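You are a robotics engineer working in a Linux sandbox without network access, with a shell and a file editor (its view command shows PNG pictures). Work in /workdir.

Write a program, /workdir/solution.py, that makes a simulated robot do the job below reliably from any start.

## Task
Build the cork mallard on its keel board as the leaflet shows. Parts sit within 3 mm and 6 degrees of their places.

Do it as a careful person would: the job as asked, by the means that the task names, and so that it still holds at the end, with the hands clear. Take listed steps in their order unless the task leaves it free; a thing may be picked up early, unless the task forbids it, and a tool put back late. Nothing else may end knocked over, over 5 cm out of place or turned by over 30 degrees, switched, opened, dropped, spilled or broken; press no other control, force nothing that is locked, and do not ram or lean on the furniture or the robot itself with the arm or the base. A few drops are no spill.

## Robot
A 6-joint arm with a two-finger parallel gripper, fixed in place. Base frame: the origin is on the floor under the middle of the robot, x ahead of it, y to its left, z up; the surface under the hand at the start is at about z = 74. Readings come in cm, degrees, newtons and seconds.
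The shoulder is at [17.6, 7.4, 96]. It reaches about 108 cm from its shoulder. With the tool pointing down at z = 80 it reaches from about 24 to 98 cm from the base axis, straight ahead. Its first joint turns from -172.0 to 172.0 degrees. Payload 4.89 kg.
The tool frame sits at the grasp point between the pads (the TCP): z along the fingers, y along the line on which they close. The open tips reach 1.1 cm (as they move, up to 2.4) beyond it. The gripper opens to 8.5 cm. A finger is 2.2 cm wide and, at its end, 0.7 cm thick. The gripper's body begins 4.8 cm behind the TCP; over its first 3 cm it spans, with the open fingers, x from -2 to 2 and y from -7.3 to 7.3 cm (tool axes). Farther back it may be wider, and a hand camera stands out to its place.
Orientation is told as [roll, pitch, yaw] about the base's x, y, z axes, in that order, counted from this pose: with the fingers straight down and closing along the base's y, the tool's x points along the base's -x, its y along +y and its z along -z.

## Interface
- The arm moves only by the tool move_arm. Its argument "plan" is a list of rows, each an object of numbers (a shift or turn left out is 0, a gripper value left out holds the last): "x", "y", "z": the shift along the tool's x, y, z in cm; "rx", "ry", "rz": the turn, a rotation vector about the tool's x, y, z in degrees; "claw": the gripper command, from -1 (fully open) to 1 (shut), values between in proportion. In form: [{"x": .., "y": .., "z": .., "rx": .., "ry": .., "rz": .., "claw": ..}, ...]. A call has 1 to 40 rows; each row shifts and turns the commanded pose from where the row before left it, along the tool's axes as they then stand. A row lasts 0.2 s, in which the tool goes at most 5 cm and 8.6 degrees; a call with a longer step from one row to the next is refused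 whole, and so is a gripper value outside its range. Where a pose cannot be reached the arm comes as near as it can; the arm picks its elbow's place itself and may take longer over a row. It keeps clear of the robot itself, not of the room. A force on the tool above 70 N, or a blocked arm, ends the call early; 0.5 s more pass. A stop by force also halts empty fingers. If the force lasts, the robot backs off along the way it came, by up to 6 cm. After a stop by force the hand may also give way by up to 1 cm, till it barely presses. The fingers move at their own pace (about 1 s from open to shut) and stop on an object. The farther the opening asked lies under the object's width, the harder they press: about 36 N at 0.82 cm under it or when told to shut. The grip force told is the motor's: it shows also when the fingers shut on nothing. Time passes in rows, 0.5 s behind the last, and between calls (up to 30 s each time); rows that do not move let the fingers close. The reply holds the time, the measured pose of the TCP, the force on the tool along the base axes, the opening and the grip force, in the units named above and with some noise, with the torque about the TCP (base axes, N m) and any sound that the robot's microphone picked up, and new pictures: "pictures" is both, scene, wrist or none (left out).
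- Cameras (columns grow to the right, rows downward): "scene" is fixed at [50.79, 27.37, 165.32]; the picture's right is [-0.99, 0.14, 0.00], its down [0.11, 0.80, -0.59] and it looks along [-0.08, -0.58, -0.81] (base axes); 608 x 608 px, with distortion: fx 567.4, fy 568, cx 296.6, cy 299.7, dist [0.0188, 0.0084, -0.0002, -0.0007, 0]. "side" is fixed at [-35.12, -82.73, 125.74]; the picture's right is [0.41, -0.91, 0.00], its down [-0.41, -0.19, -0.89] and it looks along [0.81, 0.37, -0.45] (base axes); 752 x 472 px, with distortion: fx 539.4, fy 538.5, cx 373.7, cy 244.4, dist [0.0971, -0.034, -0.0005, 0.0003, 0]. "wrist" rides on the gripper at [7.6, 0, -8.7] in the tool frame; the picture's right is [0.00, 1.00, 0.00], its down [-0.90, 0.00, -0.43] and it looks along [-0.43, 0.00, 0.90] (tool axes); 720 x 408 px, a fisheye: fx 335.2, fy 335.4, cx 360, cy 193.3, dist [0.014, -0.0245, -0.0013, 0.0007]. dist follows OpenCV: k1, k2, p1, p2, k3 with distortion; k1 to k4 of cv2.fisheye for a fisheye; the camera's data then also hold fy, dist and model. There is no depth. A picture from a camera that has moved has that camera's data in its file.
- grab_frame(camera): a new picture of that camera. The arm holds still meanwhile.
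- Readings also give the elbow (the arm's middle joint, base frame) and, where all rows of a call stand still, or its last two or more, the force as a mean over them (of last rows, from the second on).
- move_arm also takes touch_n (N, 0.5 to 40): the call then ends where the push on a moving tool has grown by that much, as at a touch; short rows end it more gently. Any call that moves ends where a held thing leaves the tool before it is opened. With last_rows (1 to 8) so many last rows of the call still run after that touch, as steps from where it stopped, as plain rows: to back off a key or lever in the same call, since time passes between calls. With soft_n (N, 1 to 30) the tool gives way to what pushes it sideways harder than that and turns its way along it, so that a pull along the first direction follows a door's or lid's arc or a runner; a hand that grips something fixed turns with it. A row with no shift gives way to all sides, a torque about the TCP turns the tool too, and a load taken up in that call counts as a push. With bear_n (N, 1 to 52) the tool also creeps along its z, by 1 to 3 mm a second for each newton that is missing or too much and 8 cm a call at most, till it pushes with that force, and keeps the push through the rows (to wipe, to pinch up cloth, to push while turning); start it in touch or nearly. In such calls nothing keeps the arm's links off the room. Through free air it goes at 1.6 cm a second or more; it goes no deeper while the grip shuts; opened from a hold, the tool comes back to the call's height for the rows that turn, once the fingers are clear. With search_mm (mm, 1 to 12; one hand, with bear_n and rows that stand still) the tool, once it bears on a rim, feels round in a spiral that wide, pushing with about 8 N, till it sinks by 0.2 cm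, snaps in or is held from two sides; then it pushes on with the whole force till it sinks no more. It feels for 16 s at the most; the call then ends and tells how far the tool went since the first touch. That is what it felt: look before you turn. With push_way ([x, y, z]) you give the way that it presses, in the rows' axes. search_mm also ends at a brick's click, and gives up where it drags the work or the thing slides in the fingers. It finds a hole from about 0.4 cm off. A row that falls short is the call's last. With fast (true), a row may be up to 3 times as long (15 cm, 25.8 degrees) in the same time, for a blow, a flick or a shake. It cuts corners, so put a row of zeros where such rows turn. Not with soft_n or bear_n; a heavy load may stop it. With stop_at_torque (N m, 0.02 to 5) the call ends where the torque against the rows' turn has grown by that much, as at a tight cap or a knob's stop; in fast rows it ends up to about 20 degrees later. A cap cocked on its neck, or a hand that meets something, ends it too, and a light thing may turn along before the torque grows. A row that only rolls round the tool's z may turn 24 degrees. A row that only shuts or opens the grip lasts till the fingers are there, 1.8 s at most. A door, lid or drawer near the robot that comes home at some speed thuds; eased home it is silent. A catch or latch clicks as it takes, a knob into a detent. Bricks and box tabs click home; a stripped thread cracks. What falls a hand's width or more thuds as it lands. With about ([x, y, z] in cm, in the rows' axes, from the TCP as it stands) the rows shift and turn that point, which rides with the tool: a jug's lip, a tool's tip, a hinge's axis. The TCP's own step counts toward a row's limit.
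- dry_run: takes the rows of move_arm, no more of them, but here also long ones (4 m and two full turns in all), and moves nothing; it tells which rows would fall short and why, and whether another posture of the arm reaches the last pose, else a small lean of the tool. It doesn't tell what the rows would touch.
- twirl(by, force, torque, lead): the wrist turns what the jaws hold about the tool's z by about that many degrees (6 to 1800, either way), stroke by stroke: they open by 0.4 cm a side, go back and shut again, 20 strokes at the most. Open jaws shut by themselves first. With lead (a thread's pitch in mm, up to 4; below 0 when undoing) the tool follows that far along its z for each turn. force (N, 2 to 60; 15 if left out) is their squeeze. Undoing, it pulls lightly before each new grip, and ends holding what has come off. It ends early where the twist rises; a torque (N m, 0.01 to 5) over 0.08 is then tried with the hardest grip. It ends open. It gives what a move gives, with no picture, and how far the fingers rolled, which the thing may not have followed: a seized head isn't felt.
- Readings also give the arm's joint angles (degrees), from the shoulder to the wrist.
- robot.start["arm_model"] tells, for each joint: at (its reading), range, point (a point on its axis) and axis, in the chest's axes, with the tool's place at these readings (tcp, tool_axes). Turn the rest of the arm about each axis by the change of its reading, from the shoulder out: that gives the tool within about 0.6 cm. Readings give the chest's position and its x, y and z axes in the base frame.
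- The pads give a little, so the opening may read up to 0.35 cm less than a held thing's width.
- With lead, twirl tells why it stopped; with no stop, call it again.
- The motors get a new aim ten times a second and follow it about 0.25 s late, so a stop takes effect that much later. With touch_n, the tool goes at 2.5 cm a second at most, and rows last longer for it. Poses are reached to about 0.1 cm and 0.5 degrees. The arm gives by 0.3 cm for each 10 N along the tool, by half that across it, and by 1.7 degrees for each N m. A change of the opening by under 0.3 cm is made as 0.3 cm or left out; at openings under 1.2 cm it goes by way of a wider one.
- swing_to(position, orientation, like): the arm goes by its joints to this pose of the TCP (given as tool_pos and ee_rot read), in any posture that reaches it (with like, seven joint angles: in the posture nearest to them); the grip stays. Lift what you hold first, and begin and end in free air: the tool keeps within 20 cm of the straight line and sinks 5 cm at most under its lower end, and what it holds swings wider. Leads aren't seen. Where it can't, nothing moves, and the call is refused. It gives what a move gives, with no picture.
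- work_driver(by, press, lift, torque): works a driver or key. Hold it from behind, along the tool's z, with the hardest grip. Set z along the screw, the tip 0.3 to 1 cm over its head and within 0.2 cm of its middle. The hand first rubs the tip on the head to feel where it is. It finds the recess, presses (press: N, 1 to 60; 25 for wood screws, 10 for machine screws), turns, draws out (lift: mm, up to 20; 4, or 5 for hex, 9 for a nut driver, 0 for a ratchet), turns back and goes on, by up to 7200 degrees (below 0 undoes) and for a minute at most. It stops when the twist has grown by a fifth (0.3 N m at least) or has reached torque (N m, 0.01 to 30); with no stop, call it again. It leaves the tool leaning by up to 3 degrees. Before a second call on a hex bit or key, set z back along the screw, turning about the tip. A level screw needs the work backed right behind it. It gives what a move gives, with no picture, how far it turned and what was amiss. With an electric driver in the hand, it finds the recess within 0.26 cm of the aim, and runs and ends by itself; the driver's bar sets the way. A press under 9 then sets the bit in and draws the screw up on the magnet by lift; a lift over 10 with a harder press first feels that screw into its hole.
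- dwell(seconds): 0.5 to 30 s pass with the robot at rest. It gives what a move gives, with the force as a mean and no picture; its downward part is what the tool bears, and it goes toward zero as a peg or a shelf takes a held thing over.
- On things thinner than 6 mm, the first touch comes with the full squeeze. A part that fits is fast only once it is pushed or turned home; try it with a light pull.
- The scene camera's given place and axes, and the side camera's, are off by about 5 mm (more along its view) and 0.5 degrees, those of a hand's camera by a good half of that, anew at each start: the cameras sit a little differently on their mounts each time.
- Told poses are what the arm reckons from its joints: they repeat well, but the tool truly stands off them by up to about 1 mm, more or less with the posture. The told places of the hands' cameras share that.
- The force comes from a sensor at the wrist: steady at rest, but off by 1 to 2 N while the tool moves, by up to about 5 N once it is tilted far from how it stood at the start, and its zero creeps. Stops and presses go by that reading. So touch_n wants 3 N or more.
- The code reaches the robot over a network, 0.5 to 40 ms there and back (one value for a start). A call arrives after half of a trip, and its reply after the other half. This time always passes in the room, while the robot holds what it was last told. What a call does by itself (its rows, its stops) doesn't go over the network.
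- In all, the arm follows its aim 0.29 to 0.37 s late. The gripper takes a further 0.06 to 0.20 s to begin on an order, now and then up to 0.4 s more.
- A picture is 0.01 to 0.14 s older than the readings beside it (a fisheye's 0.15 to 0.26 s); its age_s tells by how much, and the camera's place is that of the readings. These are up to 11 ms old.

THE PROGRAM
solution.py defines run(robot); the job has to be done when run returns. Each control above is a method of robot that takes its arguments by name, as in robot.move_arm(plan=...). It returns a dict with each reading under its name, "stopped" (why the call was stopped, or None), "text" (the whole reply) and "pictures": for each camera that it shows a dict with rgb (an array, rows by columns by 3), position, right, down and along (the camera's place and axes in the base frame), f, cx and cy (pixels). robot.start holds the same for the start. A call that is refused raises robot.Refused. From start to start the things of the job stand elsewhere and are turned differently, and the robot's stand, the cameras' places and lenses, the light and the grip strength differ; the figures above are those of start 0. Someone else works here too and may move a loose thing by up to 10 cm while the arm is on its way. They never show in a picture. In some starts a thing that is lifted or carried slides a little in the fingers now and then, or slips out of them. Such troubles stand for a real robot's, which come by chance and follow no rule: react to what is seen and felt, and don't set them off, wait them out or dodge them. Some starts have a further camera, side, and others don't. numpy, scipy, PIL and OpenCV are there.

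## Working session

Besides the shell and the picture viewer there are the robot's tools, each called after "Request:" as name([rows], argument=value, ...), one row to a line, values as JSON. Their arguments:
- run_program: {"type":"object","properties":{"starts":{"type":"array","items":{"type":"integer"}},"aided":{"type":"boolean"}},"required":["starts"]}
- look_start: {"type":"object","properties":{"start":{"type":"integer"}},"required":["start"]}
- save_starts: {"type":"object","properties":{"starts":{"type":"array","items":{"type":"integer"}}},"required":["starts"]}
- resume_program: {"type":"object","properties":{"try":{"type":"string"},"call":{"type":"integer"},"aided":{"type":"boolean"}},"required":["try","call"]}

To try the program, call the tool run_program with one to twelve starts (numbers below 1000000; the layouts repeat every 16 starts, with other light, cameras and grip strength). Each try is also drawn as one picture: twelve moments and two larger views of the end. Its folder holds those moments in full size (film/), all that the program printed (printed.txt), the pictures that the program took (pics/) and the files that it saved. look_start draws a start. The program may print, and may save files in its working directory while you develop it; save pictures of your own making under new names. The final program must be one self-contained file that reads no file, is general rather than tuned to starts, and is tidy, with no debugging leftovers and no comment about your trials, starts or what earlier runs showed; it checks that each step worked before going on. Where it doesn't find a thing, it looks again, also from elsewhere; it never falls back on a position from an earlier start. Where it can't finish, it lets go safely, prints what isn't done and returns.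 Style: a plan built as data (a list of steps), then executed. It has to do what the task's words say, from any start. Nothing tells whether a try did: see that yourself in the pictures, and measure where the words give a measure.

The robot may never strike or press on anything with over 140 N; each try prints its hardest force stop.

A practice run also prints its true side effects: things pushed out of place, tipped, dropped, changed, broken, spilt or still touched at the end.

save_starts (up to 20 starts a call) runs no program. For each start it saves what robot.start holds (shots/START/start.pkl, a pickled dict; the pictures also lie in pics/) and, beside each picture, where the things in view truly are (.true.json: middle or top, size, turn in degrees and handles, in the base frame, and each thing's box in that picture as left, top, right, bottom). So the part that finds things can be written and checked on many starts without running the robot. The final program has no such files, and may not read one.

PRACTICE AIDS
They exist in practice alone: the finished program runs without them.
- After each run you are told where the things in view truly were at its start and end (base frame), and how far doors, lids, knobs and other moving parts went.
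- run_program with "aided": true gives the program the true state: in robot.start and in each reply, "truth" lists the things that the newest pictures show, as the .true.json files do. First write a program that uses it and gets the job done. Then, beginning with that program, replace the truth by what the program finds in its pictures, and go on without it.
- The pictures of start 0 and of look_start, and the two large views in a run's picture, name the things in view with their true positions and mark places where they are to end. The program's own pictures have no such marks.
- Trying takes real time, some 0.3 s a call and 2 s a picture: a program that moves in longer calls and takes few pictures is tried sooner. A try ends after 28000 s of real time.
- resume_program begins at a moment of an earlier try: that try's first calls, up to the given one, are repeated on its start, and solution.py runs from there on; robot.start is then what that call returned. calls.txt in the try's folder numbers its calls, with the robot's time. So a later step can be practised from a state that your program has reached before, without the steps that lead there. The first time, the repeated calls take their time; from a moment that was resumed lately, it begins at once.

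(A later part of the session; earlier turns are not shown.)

Request:
run_program(starts=[2,1,3,5,6,9])

```text
start 2: the program ran to its end; ended at 500 s after 256 calls; force stops 0; side effects: none; picture: runs/011_start2/film.png
truly, at the start (base frame, cm): ballast weight middle [43.7, -63.4, 74.7], turned -137.0 degrees; ballast weight middle [39.5, -56.5, 74.7], turned 44.0 degrees; tan cork ring middle [21.2, -64.6, 74.9], turned -132.0 degrees; dark cork ring middle [86.0, -34.6, 74.9], turned 122.0 degrees; notched cork ring middle [30.7, -77.7, 74.9], turned -133.0 degrees; tail board middle [44.0, -42.4, 75.5], turned -19.0 degrees; cork back middle [68.7, -18.2, 75.8], turned -128.0 degrees; neck collar middle [65.7, -56.3, 74.4], turned 130.0 degrees; mallard head middle [51.2, -68.2, 76.9], turned 171.0 degrees; bill middle [74.8, -48.5, 74.9], turned 97.0 degrees; keel board middle [56.6, -48.1, 80.9], turned -135.0 degrees
truly, at the end (base frame, cm): ballast weight middle [58.6, -46.0, 78.9], turned -108.0 degrees; ballast weight middle [55.1, -49.6, 78.9], turned -135.0 degrees; tan cork ring middle [56.6, -48.1, 79.1], turned -135.0 degrees; dark cork ring middle [56.6, -48.1, 80.8], turned -135.0 degrees; notched cork ring middle [56.6, -48.1, 82.5], turned -135.0 degrees; tail board middle [64.5, -40.1, 83.9], turned -134.0 degrees; cork back middle [56.5, -48.1, 85.2], turned -135.0 degrees; neck collar middle [51.1, -53.5, 84.7], turned 45.0 degrees; mallard head middle [50.7, -54.0, 88.1], turned -135.0 degrees; bill middle [47.7, -56.8, 88.6], turned -135.0 degrees; keel board middle [56.6, -48.0, 80.9], turned -135.0 degrees; leaflet middle [75.1, -74.4, 87.3], turned -133.0 degrees
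01 -0.1 ] [ 0.  -0.1 -0.2] F[-1.3  0.   0.5] w3.67   
      m  9 t469 [74.81, -48.17, 76.5] [0.1, 0.0, -83.3] d[ 0.02  0.03 -0.12] [ 0.  -0.1 -0.2] F[-1.1  0.8  0.7] w3.67 {'touch_n': 6}  
      m  2 t471 [74.81, -48.17, 76.51] [0.1, 0.0, -82.8] d[ 0.02  0.03 -0.11] [ 0.  -0.1  0.3] F[-1.21  0.61  0.8 ] w2.07   
    gauge s0.71/0.76 change [-0.06 -0.01 -0.  ] [-0.   0.  -0.2] bias [ 0.   -0.    0.04] [ 0.   0.7 -0. ] o83
      m 28 t479 [45.46, -59.08, 90.46] [0.2, 0.3, 44.4] d[ 0.09 -0.01  0.1 ] [-0.1  0.3 -0. ] F[-1.2  0.2  1.4] w2.07   
    measu s0.74/0.74 change [0.03 0.01 0.02] [-0.   0.1  0.1] seat [2.78 0.06 0.08] [-0.1 -0.4 -0.1] o84
      m  4 t482 [46.04, -58.54, 90.37] [0.2, 0.3, 44.4] d[ 0.12 -0.01  0.01] [-0.1  0.3 -0. ] F[-1.4  0.4  0.4] w2.07 {'touch_n': 6}  
      m  2 t483 [45.98, -58.41, 90.45] [-0.2, 0.0, 44.4] d[0.13 0.07 0.08] [-0.4  0.1 -0.1] F[-1.   0.3  0.3] w2.07 {'touch_n': 6}  
      m  2 t484 [45.97, -58.53, 90.34] [0.1, -0.4, 44.4] d[0.13 0.02 0.04] [-0.2 -0.1 -0.2] F[-1.   1.1  0.7] w2.07 {'touch_n': 6}  
      m  9 t486 [46.68, -57.79, 90.31] [0.1, -0.4, 44.4] d[0.08 0.02 0.01] [-0.2 -0.1 -0.2] F[-0.7  0.2  1.4] w2.07 {'touch_n': 5}  
    measu s0.86/0.86 change [ 0.03 -0.02  0.  ] [-0.   0.3 -0.1] seat [ 1.01  0.01 -0.07] [-0.  -0.   0.1] o85
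      m  4 t489 [47.15, -57.34, 90.3] [0.1, -0.4, 44.4] d[0.08 0.01 0.  ] [-0.2 -0.1 -0.2] F[-0.8  0.5  0.9] w2.07 {'touch_n': 6}  
      m 10 t491 [47.55, -56.99, 90.4] [0.1, -0.3, 44.4] d[-0.14 -0.24  0.1 ] [-0.2 -0.  -0.2] F[-1.5 -0.8  0. ] w2.07 {'touch_n': 4} stopped in row 9: the force on the tool changed by as much a 
    measu s0.81/0.81 change [ 0.    0.03 -0.01] [-0.   0.8  0.2] seat [-0.15  0.02  0.01] [-0.  -0.8 -0.1] o86
      m  2 t494 [47.56, -56.99, 90.39] [0.3, -0.2, 44.7] d[ 0.06 -0.05  0.09] [-0.2  0.2  0.1] F[-1.18  0.52  0.94] w3.08   
      m  4 t495 [47.56, -56.98, 96.33] [0.3, -0.2, 44.7] d[0.07 0.01 0.03] [-0.2  0.2  0.1] F[-1.6  0.9  0.6] w3.08   
      m  2 t497 [47.56, -56.98, 96.33] [0.3, -0.2, 44.7] d[0.07 0.01 0.03] [-0.2  0.2  0.1] F[-1.51  0.53  0.79] w8.51   
    refine bill q0.77 colour0.72 mid[0.   0.01 0.  ] [0.   0.01 0.  ] [ 0.   0.  -0.1] o87
    refine bill q0.77 colour0.72 mid[-0.03  0.01 -0.1 ] [-0.03  0.   -0.1 ] [-0.1  0.  -0. ] o88
bill: in its place
      m  4 t500 [47.57, -56.92, 106.08] [0.3, -0.2, 44.7] d[0.08 0.07 0.05] [-0.2  0.2  0.1] F[-1.4  1.1  0.8] w8.51   
The mallard is built.
KEEL 56.73 -47.94 78.23 -135.35 clock 499.9 cpu 30

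start 1: the program ran to its end; ended at 806 s after 348 calls; force stops 0; side effects: none; picture: runs/011_start1/film.png
truly, at the start (base frame, cm): ballast weight middle [81.6, -41.9, 74.7], turned 101.0 degrees; ballast weight middle [72.5, -44.8, 74.7], turned 148.0 degrees; tan cork ring middle [27.1, -61.5, 74.9], turned -135.0 degrees; dark cork ring middle [81.8, -27.4, 74.9], turned -137.0 degrees; notched cork ring middle [38.3, -78.0, 74.9], turned -148.0 degrees; tail board middle [44.2, -41.0, 75.5], turned 120.0 degrees; cork back middle [71.1, -13.3, 75.8], turned 17.0 degrees; neck collar middle [61.2, -28.1, 74.4], turned 136.0 degrees; mallard head middle [63.4, -61.9, 76.9], turned 66.0 degrees; bill middle [68.3, -55.3, 74.9], turned -78.0 degrees
truly, at the end (base frame, cm): ballast weight middle [58.5, -46.0, 78.9], turned 101.0 degrees; ballast weight middle [55.1, -49.6, 78.9], turned -27.0 degrees; tan cork ring middle [56.6, -48.1, 79.1], turned -135.0 degrees; dark cork ring middle [56.5, -48.1, 80.8], turned -135.0 degrees; notched cork ring middle [56.5, -48.1, 82.6], turned -135.0 degrees; tail board middle [64.5, -40.1, 83.9], turned -135.0 degrees; cork back middle [56.6, -48.1, 85.2], turned -135.0 degrees; neck collar middle [51.1, -53.6, 84.8], turned 135.0 degrees; mallard head middle [71.2, -51.7, 75.9], turned -109.0 degrees; bill middle [72.3, -57.0, 74.9], turned -118.0 degrees; leaflet middle [82.5, -68.1, 87.3], turned -138.0 degrees; keel board middle [56.6, -48.1, 80.9], turned -135.0 degrees
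 [ 0.  -0.1 -0.1] F[ 0.4 -0.6  0.8] w8.5   
      m 12 t741 [71.19, -51.62, 85.07] [0.2, -0.1, -120.2] d[0.01 0.   0.05] [-0.2 -0.1 -0.2] F[ 0.  -0.4  0.9] w8.5   
      m 12 t745 [71.19, -51.66, 85.05] [0.2, 0.0, 149.9] d[ 0.01 -0.04  0.03] [-0.2  0.1 -0.1] F[ 0.5 -0.4  0.2] w8.5   
    search mallard head free=True views=3 1.6s ['q0.72 [ 71.07 -51.66  75.86] yaw-108 tilt90'] [131, 132, 133]
    fitting_grasp 0.0s None 
    fetching_grasp 4.1s None 
mallard head: there is no room to take it
== mallard head cpu 150
      m  2 t754 [71.06, -51.69, 84.83] [0.2, 0.0, 150.0] d[-0.01 -0.03 -0.03] [-0.2  0.1  0. ] F[ 0.  -0.7  1.3] w8.5   
      m 12 t758 [71.04, -51.67, 84.87] [0.2, -0.1, -120.1] d[-0.03 -0.01  0.01] [-0.2 -0.1 -0.1] F[0.2 0.  1.2] w8.5   
      m 12 t762 [71.05, -51.65, 84.86] [0.2, -0.2, -30.0] d[-0.02  0.01 -0.  ] [ 0.1 -0.3  0. ] F[ 0.2 -0.4  1.3] w8.5   
    search mallard head free=True views=3 1.5s ['q0.55 [ 71.13 -51.62  76.02] yaw-110 tilt87'] [134, 135, 136]
    fitting_grasp 0.0s None 
    fetching_grasp 5.4s None 
mallard head: there is no room to take it
== mallard head cpu 158
      m  2 t771 [71.19, -51.66, 85.08] [0.2, -0.2, -30.0] d[ 0.06 -0.04  0.06] [ 0.1 -0.3  0. ] F[ 0.4 -0.7  0.5] w8.5   
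      m 12 t775 [71.15, -51.65, 85.04] [0.0, 0.0, -120.0] d[ 0.02 -0.03  0.02] [-0.  0.  0.] F[ 0.  -0.5  0.9] w8.5   
      m 12 t780 [71.14, -51.64, 85.0] [-0.1, 0.1, 150.2] d[ 0.01 -0.02 -0.02] [ 0.  -0.1  0.2] F[ 0.3 -0.5  0.6] w8.5   
    search mallard head free=True views=3 1.5s ['q0.55 [ 71.15 -51.64  76.02] yaw-110 tilt87'] [137, 138, 139]
    fitting_grasp 0.0s None 
    fetching_grasp 5.4s None 
mallard head: there is no room to take it
== mallard head cpu 165
      m  2 t789 [71.14, -51.64, 85.0] [-0.1, 0.1, 150.3] d[-0.01  0.   -0.02] [ 0.  -0.1  0.3] F[ 0.5 -0.7  0.4] w8.5   
      m 12 t793 [71.15, -51.66, 85.04] [0.0, 0.1, -119.9] d[-0.   -0.02  0.02] [ 0.1 -0.   0.1] F[ 0.  -0.7  0.3] w8.5   
      m 12 t797 [71.15, -51.68, 85.08] [0.0, 0.0, -29.8] d[-0.   -0.04  0.06] [-0.   0.   0.2] F[ 0.3 -1.   0.8] w8.5   
    search mallard head free=True views=3 1.6s ['q0.71 [ 71.08 -51.66  75.84] yaw-108 tilt89'] [140, 141, 142]
    fitting_grasp 0.0s None 
    fetching_grasp 3.9s None 
mallard head: there is no room to take it
      m 10 t806 [71.1, -51.6, 106.05] [0.0, 0.0, -29.9] d[-0.05  0.04  0.03] [-0.   0.   0.1] F[ 0.4  -0.46  0.62] w8.5   
Not fitted: mallard head, bill
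KEEL 56.72 -47.92 78.22 -134.82 clock 806.5 cpu 171

start 3: the program ran to its end; ended at 485 s after 238 calls; force stops 0; side effects: none; picture: runs/011_start3/film.png
truly, at the start (base frame, cm): ballast weight middle [43.7, -47.0, 74.7], turned -104.0 degrees; ballast weight middle [68.7, -51.8, 74.7], turned 109.0 degrees; tan cork ring middle [25.9, -59.8, 74.9], turned -126.0 degrees; dark cork ring middle [84.6, -24.8, 74.9], turned -127.0 degrees; notched cork ring middle [38.3, -68.7, 74.9], turned -136.0 degrees; tail board middle [46.3, -31.5, 75.5], turned 38.0 degrees; cork back middle [74.8, -12.2, 75.8], turned -137.0 degrees; neck collar middle [75.2, -46.5, 74.4], turned 107.0 degrees; mallard head middle [55.7, -67.9, 76.9], turned -7.0 degrees; bill middle [89.7, -37.7, 74.9], turned -9.0 degrees; keel board middle [60.1, -44.5, 80.9], turned -135.0 degrees
truly, at the end (base frame, cm): ballast weight middle [62.2, -42.5, 78.9], turned -104.0 degrees; ballast weight middle [58.6, -46.0, 78.9], turned -116.0 degrees; tan cork ring middle [60.2, -44.6, 79.1], turned -135.0 degrees; dark cork ring middle [60.2, -44.5, 80.8], turned -135.0 degrees; notched cork ring middle [60.1, -44.5, 82.5], turned -135.0 degrees; tail board middle [68.2, -36.5, 83.9], turned -135.0 degrees; cork back middle [60.1, -44.5, 85.2], turned -135.0 degrees; neck collar middle [54.6, -50.1, 84.7], turned 45.0 degrees; mallard head middle [54.3, -50.6, 88.1], turned -135.0 degrees; bill middle [51.4, -53.3, 88.6], turned -135.0 degrees; keel board middle [60.2, -44.5, 80.9], turned -135.0 degrees; leaflet middle [89.7, -59.8, 87.3], turned -134.0 degrees
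 [0.0, 7.8, 170.6] d[-0.08  0.12 -0.01] [0.  0.2 0.5] F[-0.2   0.34 -1.11] w3.71   
      m  2 t449 [89.15, -37.46, 80.62] [0.0, 7.8, 171.1] d[-0.05  0.12 -0.11] [0.  0.2 0.1] F[ 0.   0.2 -1.5] w3.71   
      m 10 t452 [89.66, -37.62, 76.76] [0.0, 7.8, 171.1] d[-0.09  0.04 -0.01] [0.  0.2 0.1] F[ 1.   0.7 -1. ] w3.71 {'touch_n': 6}  
      m  2 t454 [89.66, -37.62, 76.77] [0.0, 7.8, 171.1] d[-0.09  0.04 -0.  ] [0.  0.2 0.1] F[ 1.09  0.64 -0.96] w2.06   
    gauge s0.78/0.83 change [ 0.03 -0.    0.  ] [ 0.  -0.  -0.1] bias [0.01 0.   0.06] [0.  0.6 0. ] o83
      m 43 t466 [49.46, -55.52, 90.67] [-0.1, 7.7, 45.0] d[ 0.09 -0.22  0.05] [ 0.  -0.1  0.1] F[ 0.2  0.  -1.1] w2.06   
    measu s0.77/0.77 change [-0.    0.02  0.01] [-0.  -0.9 -0. ] seat [2.87 0.2  0.08] [0.1 1.  0.2] o84
      m  4 t468 [50.04, -54.85, 90.64] [-0.1, 7.7, 45.0] d[ 0.04 -0.08  0.02] [ 0.  -0.1  0.1] F[ 0.4  0.2 -2.4] w2.06 {'touch_n': 6}  
      m  2 t470 [50.03, -54.73, 90.66] [0.1, 8.8, 45.0] d[ 0.11 -0.08  0.06] [0.  0.  0.3] F[-0.1  0.1 -1.8] w2.06 {'touch_n': 6}  
      m  8 t472 [50.68, -54.02, 90.64] [0.1, 8.8, 45.0] d[ 0.04 -0.09  0.04] [0.  0.  0.3] F[ 0.3 -0.5 -1.3] w2.06 {'touch_n': 5}  
    measu s0.81/0.81 change [-0.02 -0.01  0.07] [-0.   0.6 -0.1] seat [ 1.02  0.01 -0.08] [-0.2 -0.7  0.2] o85
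      m  4 t474 [51.16, -53.53, 90.62] [0.1, 8.8, 45.0] d[ 0.05 -0.06  0.02] [0.  0.  0.3] F[ 0.6 -0.2 -2.2] w2.06 {'touch_n': 6}  
      m 10 t477 [51.52, -53.22, 90.66] [0.1, 8.8, 45.0] d[-0.16 -0.33  0.06] [0.  0.  0.3] F[ 0.  -0.5 -2.1] w2.06 {'touch_n': 4} stopped in row 9: the force on the tool changed by as much a 
    measu s0.84/0.84 change [-0.02 -0.01 -0.01] [-0.   0.9 -0.1] seat [-0.13  0.02 -0.13] [-0.1 -1.7  0.3] o86
      m  2 t479 [51.49, -53.22, 90.6] [0.0, 8.8, 45.0] d[ 0.05 -0.08 -0.  ] [-0.1 -0.   0.3] F[ 0.67 -0.3  -1.4 ] w3.08   
      m  5 t481 [52.12, -52.57, 96.51] [0.0, 8.8, 45.0] d[ 0.03 -0.07 -0.02] [-0.1 -0.   0.3] F[ 0.1 -0.5 -1.3] w3.08   
      m  2 t483 [52.12, -52.57, 96.5] [0.0, 8.8, 45.0] d[ 0.03 -0.07 -0.03] [-0.1 -0.   0.3] F[ 0.18 -0.52 -1.39] w8.5   
    refine bill q0.72 colour0.80 mid[0.01 0.03 0.  ] [0.01 0.02 0.  ] [0.  0.  0.1] o87
    refine bill q0.82 colour0.82 mid[ 0.02  0.02 -0.13] [-0.01  0.01 -0.08] [-0.3  2.3  0.2] o88
bill: in its place
      m  4 t486 [52.11, -52.54, 106.04] [0.0, 8.8, 45.0] d[ 0.02 -0.04  0.02] [-0.1 -0.   0.3] F[ 0.1  0.  -1.4] w8.5   
The mallard is built.
KEEL 60.23 -44.37 78.22 -134.82 clock 485.5 cpu 30

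start 5: the program ran to its end; ended at 555 s after 271 calls; force stops 0; side effects: none; picture: runs/011_start5/film.png
truly, at the start (base frame, cm): ballast weight middle [67.0, -61.4, 74.7], turned 57.0 degrees; ballast weight middle [48.4, -32.8, 74.7], turned -177.0 degrees; tan cork ring middle [24.7, -61.3, 74.9], turned -134.0 degrees; dark cork ring middle [83.3, -27.8, 74.9], turned -127.0 degrees; notched cork ring middle [40.9, -72.3, 74.9], turned -144.0 degrees; tail board middle [40.1, -45.6, 75.5], turned 152.0 degrees; cork back middle [71.9, -16.6, 75.8], turned -141.0 degrees; neck collar middle [47.4, -42.6, 74.4], turned 126.0 degrees; mallard head middle [57.4, -85.4, 76.9], turned -2.0 degrees; bill middle [70.2, -48.5, 74.9], turned 68.0 degrees; keel board middle [56.6, -48.1, 80.9], turned -135.0 degrees
truly, at the end (base frame, cm): ballast weight middle [58.7, -46.1, 78.9], turned 56.0 degrees; ballast weight middle [55.1, -49.6, 78.9], turned 9.0 degrees; tan cork ring middle [56.6, -48.0, 79.1], turned -135.0 degrees; dark cork ring middle [56.6, -48.1, 80.8], turned -135.0 degrees; notched cork ring middle [56.6, -48.1, 82.5], turned -135.0 degrees; tail board middle [64.6, -40.1, 83.9], turned -135.0 degrees; cork back middle [56.6, -48.1, 85.2], turned -135.0 degrees; neck collar middle [51.2, -53.5, 84.7], turned 45.0 degrees; mallard head middle [50.7, -54.1, 88.1], turned -135.0 degrees; bill middle [47.8, -56.9, 88.6], turned -135.0 degrees; keel board middle [56.6, -48.0, 80.9], turned -135.0 degrees; leaflet middle [80.9, -70.2, 87.3], turned -130.0 degrees
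 -0.12] [-0.1  0.   0.2] F[ 0.12  0.06 -0.25] w3.69   
      m  2 t521 [73.53, -49.73, 80.41] [0.1, -0.1, -150.3] d[ 0.09  0.06 -0.11] [-0.1  0.   0.1] F[0.2 0.3 0.9] w3.69   
      m  9 t523 [73.54, -49.73, 76.41] [0.1, -0.1, -150.3] d[ 0.1   0.06 -0.11] [-0.1  0.   0.1] F[0.4 0.  0.7] w3.69 {'touch_n': 6}  
      m  2 t525 [73.53, -49.73, 76.42] [0.1, -0.1, -150.3] d[ 0.09  0.06 -0.1 ] [-0.1  0.   0.1] F[ 0.44 -0.15  0.82] w2.08   
    gauge s0.69/0.69 change [-0.08 -0.    0.  ] [-0.   0.  -0.5] bias [ 0.   -0.    0.02] [ 0.   0.3 -0. ] o88
      m 36 t535 [45.41, -59.17, 90.16] [-0.1, 0.2, 44.3] d[ 0.08  0.06 -0.11] [-0.4  0.1  0.2] F[0.7 0.4 0.7] w2.08   
    measu s0.72/0.72 change [0.04 0.01 0.04] [-0.1 -0.7  0.1] seat [ 2.76  0.01 -0.13] [0.1 0.4 0. ] o89
      m  4 t538 [45.93, -58.58, 90.15] [-0.1, 0.2, 44.3] d[ 0.05  0.11 -0.12] [-0.4  0.1  0.2] F[0.  0.4 0.3] w2.08 {'touch_n': 6}  
      m  2 t539 [45.95, -58.63, 90.31] [-0.1, 0.2, 44.3] d[ 0.02  0.09 -0.12] [-0.2 -0.3  0.2] F[ 0.7 -0.7 -0.3] w2.08 {'touch_n': 6}  
      m  8 t541 [46.71, -57.91, 90.31] [-0.1, 0.2, 44.3] d[ 0.04  0.08 -0.12] [-0.2 -0.3  0.2] F[ 0.6  0.2 -0.1] w2.08 {'touch_n': 5}  
    measu s0.87/0.87 change [ 0.03 -0.03  0.01] [-0.   0.3 -0.1] seat [ 0.97  0.05 -0.01] [0.1 0.1 0.1] o90
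      m  4 t544 [47.17, -57.45, 90.33] [-0.1, 0.3, 44.3] d[ 0.06  0.1  -0.1 ] [-0.3 -0.2  0.2] F[ 0.4 -1.2 -0.6] w2.08 {'touch_n': 6}  
      m 10 t546 [47.53, -57.12, 90.36] [-0.1, 0.6, 44.3] d[-0.17 -0.15 -0.07] [-0.5 -0.   0.2] F[-0.8 -0.9  0.5] w2.08 {'touch_n': 4} stopped in row 10: the force on the tool changed by as much  
    measu s0.84/0.84 change [ 0.    0.01 -0.04] [-0.   0.6  0.1] seat [-0.13  0.04  0.04] [ 0.1 -0.9  0. ] o91
      m  2 t549 [47.52, -57.12, 90.35] [-0.1, 0.6, 44.3] d[-0.02  0.01 -0.08] [-0.5 -0.   0.2] F[-0.13 -0.26  0.3 ] w3.04   
      m  4 t550 [47.56, -57.05, 96.38] [-0.1, 0.6, 44.3] d[-0.02  0.08 -0.05] [-0.5 -0.   0.2] F[-0.4 -0.2  0. ] w3.04   
      m  2 t552 [47.56, -57.05, 96.38] [-0.1, 0.6, 44.3] d[-0.02  0.08 -0.05] [-0.5 -0.   0.2] F[-0.57 -0.2   0.03] w8.53   
    refine bill q0.78 colour0.77 mid[0.03 0.05 0.  ] [0.03 0.05 0.  ] [0.  0.  0.2] o92
    refine bill q0.79 colour0.77 mid[ 0.01  0.06 -0.08] [ 0.    0.05 -0.07] [-0.   0.1  0.1] o93
bill: in its place
      m  4 t555 [47.54, -56.97, 105.89] [-0.1, 0.6, 44.3] d[-0.04  0.16 -0.04] [-0.5 -0.   0.2] F[ 0.9 -0.2  0.5] w8.53   
The mallard is built.
KEEL 56.7 -47.95 78.13 -135.03 clock 555.2 cpu 34

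start 6: the program ran to its end; ended at 1358 s after 509 calls; force stops 0; side effects: none; picture: runs/011_start6/film.png
truly, at the start (base frame, cm): ballast weight middle [69.3, -15.8, 74.7], turned 137.0 degrees; ballast weight middle [75.2, -60.6, 74.7], turned 177.0 degrees; tan cork ring middle [37.9, -58.6, 74.9], turned 39.0 degrees; dark cork ring middle [96.6, -25.0, 74.9], turned -153.0 degrees; notched cork ring middle [51.4, -81.4, 74.9], turned 1.0 degrees; tail board middle [54.4, -31.3, 75.5], turned -131.0 degrees; cork back middle [85.6, -5.7, 75.8], turned -126.0 degrees; neck collar middle [71.7, -24.7, 74.4], turned -145.0 degrees; mallard head middle [61.7, -65.0, 76.9], turned 117.0 degrees; bill middle [78.0, -47.6, 74.9], turned -119.0 degrees
truly, at the end (base frame, cm): ballast weight middle [69.2, -42.6, 78.9], turned 133.0 degrees; ballast weight middle [65.7, -46.1, 78.9], turned 9.0 degrees; tan cork ring middle [67.1, -44.5, 79.1], turned -135.0 degrees; dark cork ring middle [67.3, -44.5, 80.9], turned -135.0 degrees; notched cork ring middle [61.1, -56.3, 79.4], turned -169.0 degrees; tail board middle [54.4, -31.3, 75.5], turned -131.0 degrees; cork back middle [85.6, -5.7, 75.8], turned -126.0 degrees; neck collar middle [71.7, -24.7, 74.4], turned -145.0 degrees; mallard head middle [61.7, -65.0, 76.9], turned 117.0 degrees; bill middle [78.0, -47.6, 74.9], turned -119.0 degrees; keel board middle [67.2, -44.5, 80.9], turned -135.0 degrees; leaflet middle [90.4, -66.9, 87.3], turned -131.0 degrees
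41] yaw-123 tilt0', 'q0.25 [ 56.04 -29.54  74.41] yaw-162 tilt0'] 
    search mallard head free=False views=3 0.2s ['q0.56 [ 61.71 -64.91  76.93] yaw118 tilt0'] 
    search bill free=False views=3 0.1s ['q0.52 [ 78.02 -47.63  74.8 ] yaw-120 tilt0'] 
      m 12 t1333 [47.35, -31.24, 105.9] [-0.2, 0.0, -33.2] d[ 0.01 -0.06 -0.05] [-0.2  0.1  0.2] F[-1.47 -0.54  0.94] w8.47   
      m 15 t1338 [87.19, -21.41, 105.92] [-0.2, 0.3, -103.2] d[-0.03  0.11 -0.03] [0.3 0.1 0.2] F[-1.05 -0.36  0.71] w8.47   
      m 32 t1346 [69.1, -45.46, 105.86] [0.0, -0.1, 117.1] d[ 0.05  0.02 -0.09] [0.1 0.  0.5] F[-1.12 -0.04  1.11] w8.47   
      m 15 t1350 [53.26, -69.97, 105.87] [-0.2, -0.2, 36.8] d[ 0.15  0.   -0.08] [-0.  -0.3  0.2] F[-1.37 -0.45  1.03] w8.47   
    refine notched cork ring q0.09 colour0.13 mid[0.11 0.19 0.  ] [0.11 0.19 0.  ] [ 0.   0.  -0.3] o282
    refine notched cork ring q0.10 colour0.12 mid[ 0.05  0.15 -0.22] [ 0.04  0.14 -0.22] [-0.7  0.  -0.5] o283
    search notched cork ring free=True views=4 1.3s ['q0.14 [  35.43 -102.64   74.83] yaw118 tilt0', 'q0.12 [ 60.88 -51.58  74.83] yaw40 tilt0', 'q0.09 [79.58  8.96 74.83] yaw-142 tilt0'] [284, 285, 286, 287]
    search notched cork ring free=False views=4 0.8s ['q0.24 [  42.41 -111.56   74.83] yaw133 tilt0', 'q0.12 [  40.86 -101.59   74.83] yaw-119 tilt0', 'q0.11 [ 60.67 -51.54  74.83] yaw42 tilt0'] 
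    search tail board free=False views=4 0.6s ['q0.61 [ 54.47 -31.32  75.45] yaw-131 tilt0', 'q0.15 [121.05  -7.83  75.45] yaw-137 tilt0', 'q0.12 [99.84 14.52 75.45] yaw-135 tilt0'] 
    search cork back free=False views=4 0.6s ['q0.75 [85.83 -5.72 75.7 ] yaw-127 tilt0', 'q0.25 [88.28 -0.46 75.7 ] yaw75 tilt0', 'q0.18 [  33.81 -103.93   75.7 ] yaw153 tilt0'] 
    search neck collar free=False views=4 0.8s ['q0.62 [ 71.83 -24.61  74.41] yaw19 tilt0', 'q0.32 [ 52.57 -33.37  74.41] yaw-4 tilt0', 'q0.29 [ 55.98 -29.59  74.41] yaw167 tilt0'] 
    search mallard head free=False views=4 0.2s ['q0.60 [ 61.79 -64.96  76.93] yaw118 tilt0'] 
    search bill free=False views=4 0.3s ['q0.57 [ 78.05 -47.64  74.8 ] yaw-119 tilt0', 'q0.04 [  43.59 -111.82   74.8 ] yaw43 tilt0', 'q0.03 [  43.89 -110.08   74.8 ] yaw-54 tilt0'] 
notched cork ring: it wasn't found
      m  2 t1358 [53.26, -69.97, 105.87] [-0.2, -0.2, 36.8] d[ 0.12  0.   -0.08] [-0.  -0.3  0.2] F[-1.18 -0.59  0.88] w8.47   
Not fitted: notched cork ring, tail board, cork back, neck collar, mallard head, bill
KEEL 67.38 -44.38 78.15 -135.39 clock 1357.6 cpu 249

start 9: the program ran to its end; ended at 501 s after 270 calls; force stops 0; side effects: none; picture: runs/011_start9/film.png
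truly, at the start (base frame, cm): ballast weight middle [43.4, -71.1, 74.7], turned 129.0 degrees; ballast weight middle [65.1, -47.1, 74.7], turned -40.0 degrees; tan cork ring middle [14.9, -68.2, 74.9], turned -135.0 degrees; dark cork ring middle [78.8, -36.4, 74.9], turned -166.0 degrees; notched cork ring middle [37.6, -93.5, 74.9], turned 130.0 degrees; tail board middle [33.6, -48.4, 75.5], turned -17.0 degrees; cork back middle [62.9, -20.9, 75.8], turned 23.0 degrees; neck collar middle [40.9, -43.5, 74.4], turned 18.0 degrees; mallard head middle [47.0, -78.6, 76.9], turned -143.0 degrees; bill middle [62.7, -65.3, 74.9], turned 44.0 degrees; keel board middle [49.5, -55.2, 80.9], turned -135.0 degrees
truly, at the end (base frame, cm): ballast weight middle [48.0, -56.7, 78.9], turned 138.0 degrees; tan cork ring middle [49.5, -55.2, 79.1], turned -135.0 degrees; dark cork ring middle [49.5, -55.1, 80.8], turned -135.0 degrees; notched cork ring middle [49.5, -55.2, 82.5], turned -135.0 degrees; tail board middle [57.6, -47.1, 83.9], turned -135.0 degrees; cork back middle [49.5, -55.1, 85.2], turned -135.0 degrees; neck collar middle [44.0, -60.6, 84.7], turned 45.0 degrees; mallard head middle [43.6, -61.1, 88.1], turned -135.0 degrees; bill middle [40.7, -63.9, 88.6], turned -135.0 degrees; keel board middle [49.5, -55.1, 80.9], turned -135.0 degrees; leaflet middle [78.3, -69.1, 87.3], turned -135.0 degrees
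 0.05 -0.01] [-0.1  0.  -0.3] F[0.3 0.2 0.5] w2.09   
    measu s0.73/0.73 change [ 0.03 -0.01  0.02] [-0.  -0.1  0.2] seat [ 2.81 -0.01 -0.  ] [ 0.1  0.1 -0.5] o87
      m  4 t480 [38.9, -65.51, 90.46] [-0.2, 0.1, 44.0] d[0.04 0.06 0.01] [-0.1  0.  -0.3] F[-0.1 -0.2  0.7] w2.09 {'touch_n': 6}  
      m  8 t482 [39.54, -64.85, 90.46] [-0.2, 0.1, 44.0] d[-0.04  0.02  0.01] [-0.1  0.  -0.3] F[-0.6 -0.7  0.3] w2.09 {'touch_n': 5}  
    measu s0.86/0.86 change [ 0.05 -0.    0.  ] [ 0.   0.7 -0.1] seat [ 1.09 -0.01 -0.03] [ 0.1 -0.7 -0.4] o88
      m  4 t484 [39.61, -64.75, 90.57] [-0.3, 0.1, 44.0] d[-0.49 -0.39  0.12] [-0.2 -0.1 -0.3] F[-0.4 -1.2  0.9] w2.09 {'touch_n': 6} stopped in row 3: the force on the tool changed by as much a 
      m 16 t486 [39.62, -64.77, 90.56] [-0.2, 0.1, 44.0] d[-1.08 -0.99  0.11] [-0.1  0.  -0.3] F[-0.8 -1.2  0.9] w2.09 {'touch_n': 4} stopped in row 4: the force on the tool changed by as much a 
    measu s0.87/0.87 change [ 0.01  0.01 -0.05] [0.  0.9 0. ] seat [ 1.02 -0.01  0.01] [ 0.1 -1.6 -0.4] o89
      m  2 t488 [39.47, -64.89, 90.46] [-0.2, 0.0, 44.0] d[-0.04  0.05  0.01] [-0.1 -0.1 -0.3] F[ 0.4  0.  -0.5] w2.09   
      m  2 t489 [39.5, -64.97, 90.46] [0.0, -1.5, 44.5] d[-0.01  0.04  0.04] [-0.   0.  -0.2] F[ 0.3 -0.1  0. ] w2.09 {'touch_n': 6}  
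      m  4 t490 [40.12, -64.4, 90.46] [0.0, -1.5, 44.5] d[0.03 0.05 0.04] [-0.   0.  -0.2] F[-0.3 -0.6  0.3] w2.09 {'touch_n': 6}  
      m 10 t492 [40.47, -64.05, 90.48] [0.0, -1.4, 44.5] d[-0.2  -0.16  0.06] [-0.1  0.1 -0.2] F[-0.3 -1.4  0.2] w2.09 {'touch_n': 4} stopped in row 9: the force on the tool changed by as much a 
    measu s0.85/0.85 change [ 0.01 -0.01  0.02] [0. 1. 0.] seat [-0.15  0.04  0.  ] [-0.1 -1.2  0.1] o90
      m  2 t495 [40.46, -64.05, 90.48] [0.0, -1.4, 44.5] d[-0.03  0.02  0.06] [-0.1  0.1 -0.2] F[ 0.06 -0.3   0.43] w3.08   
      m  5 t496 [40.3, -64.09, 96.41] [0.0, -1.4, 44.5] d[-0.07  0.09 -0.  ] [-0.1  0.1 -0.2] F[ 0.1 -0.3  0.4] w3.08   
      m  2 t498 [40.33, -64.1, 96.4] [0.0, -1.4, 44.5] d[-0.04  0.08 -0.01] [-0.1  0.1 -0.2] F[ 0.2  -0.33  0.03] w8.47   
    refine bill q0.75 colour0.72 mid[0.04 0.06 0.  ] [0.04 0.05 0.  ] [0.  0.  0.4] o91
    refine bill q0.77 colour0.72 mid[-0.02  0.06 -0.1 ] [-0.02  0.05 -0.1 ] [0.  0.1 0.4] o92
bill: in its place
      m  4 t501 [40.32, -64.09, 106.04] [0.0, -1.4, 44.5] d[-0.05  0.09  0.03] [-0.1  0.1 -0.2] F[ 0.  -0.2  0. ] w8.47   
The mallard is built.
KEEL 49.61 -55.04 78.21 -135.39 clock 500.9 cpu 31
```

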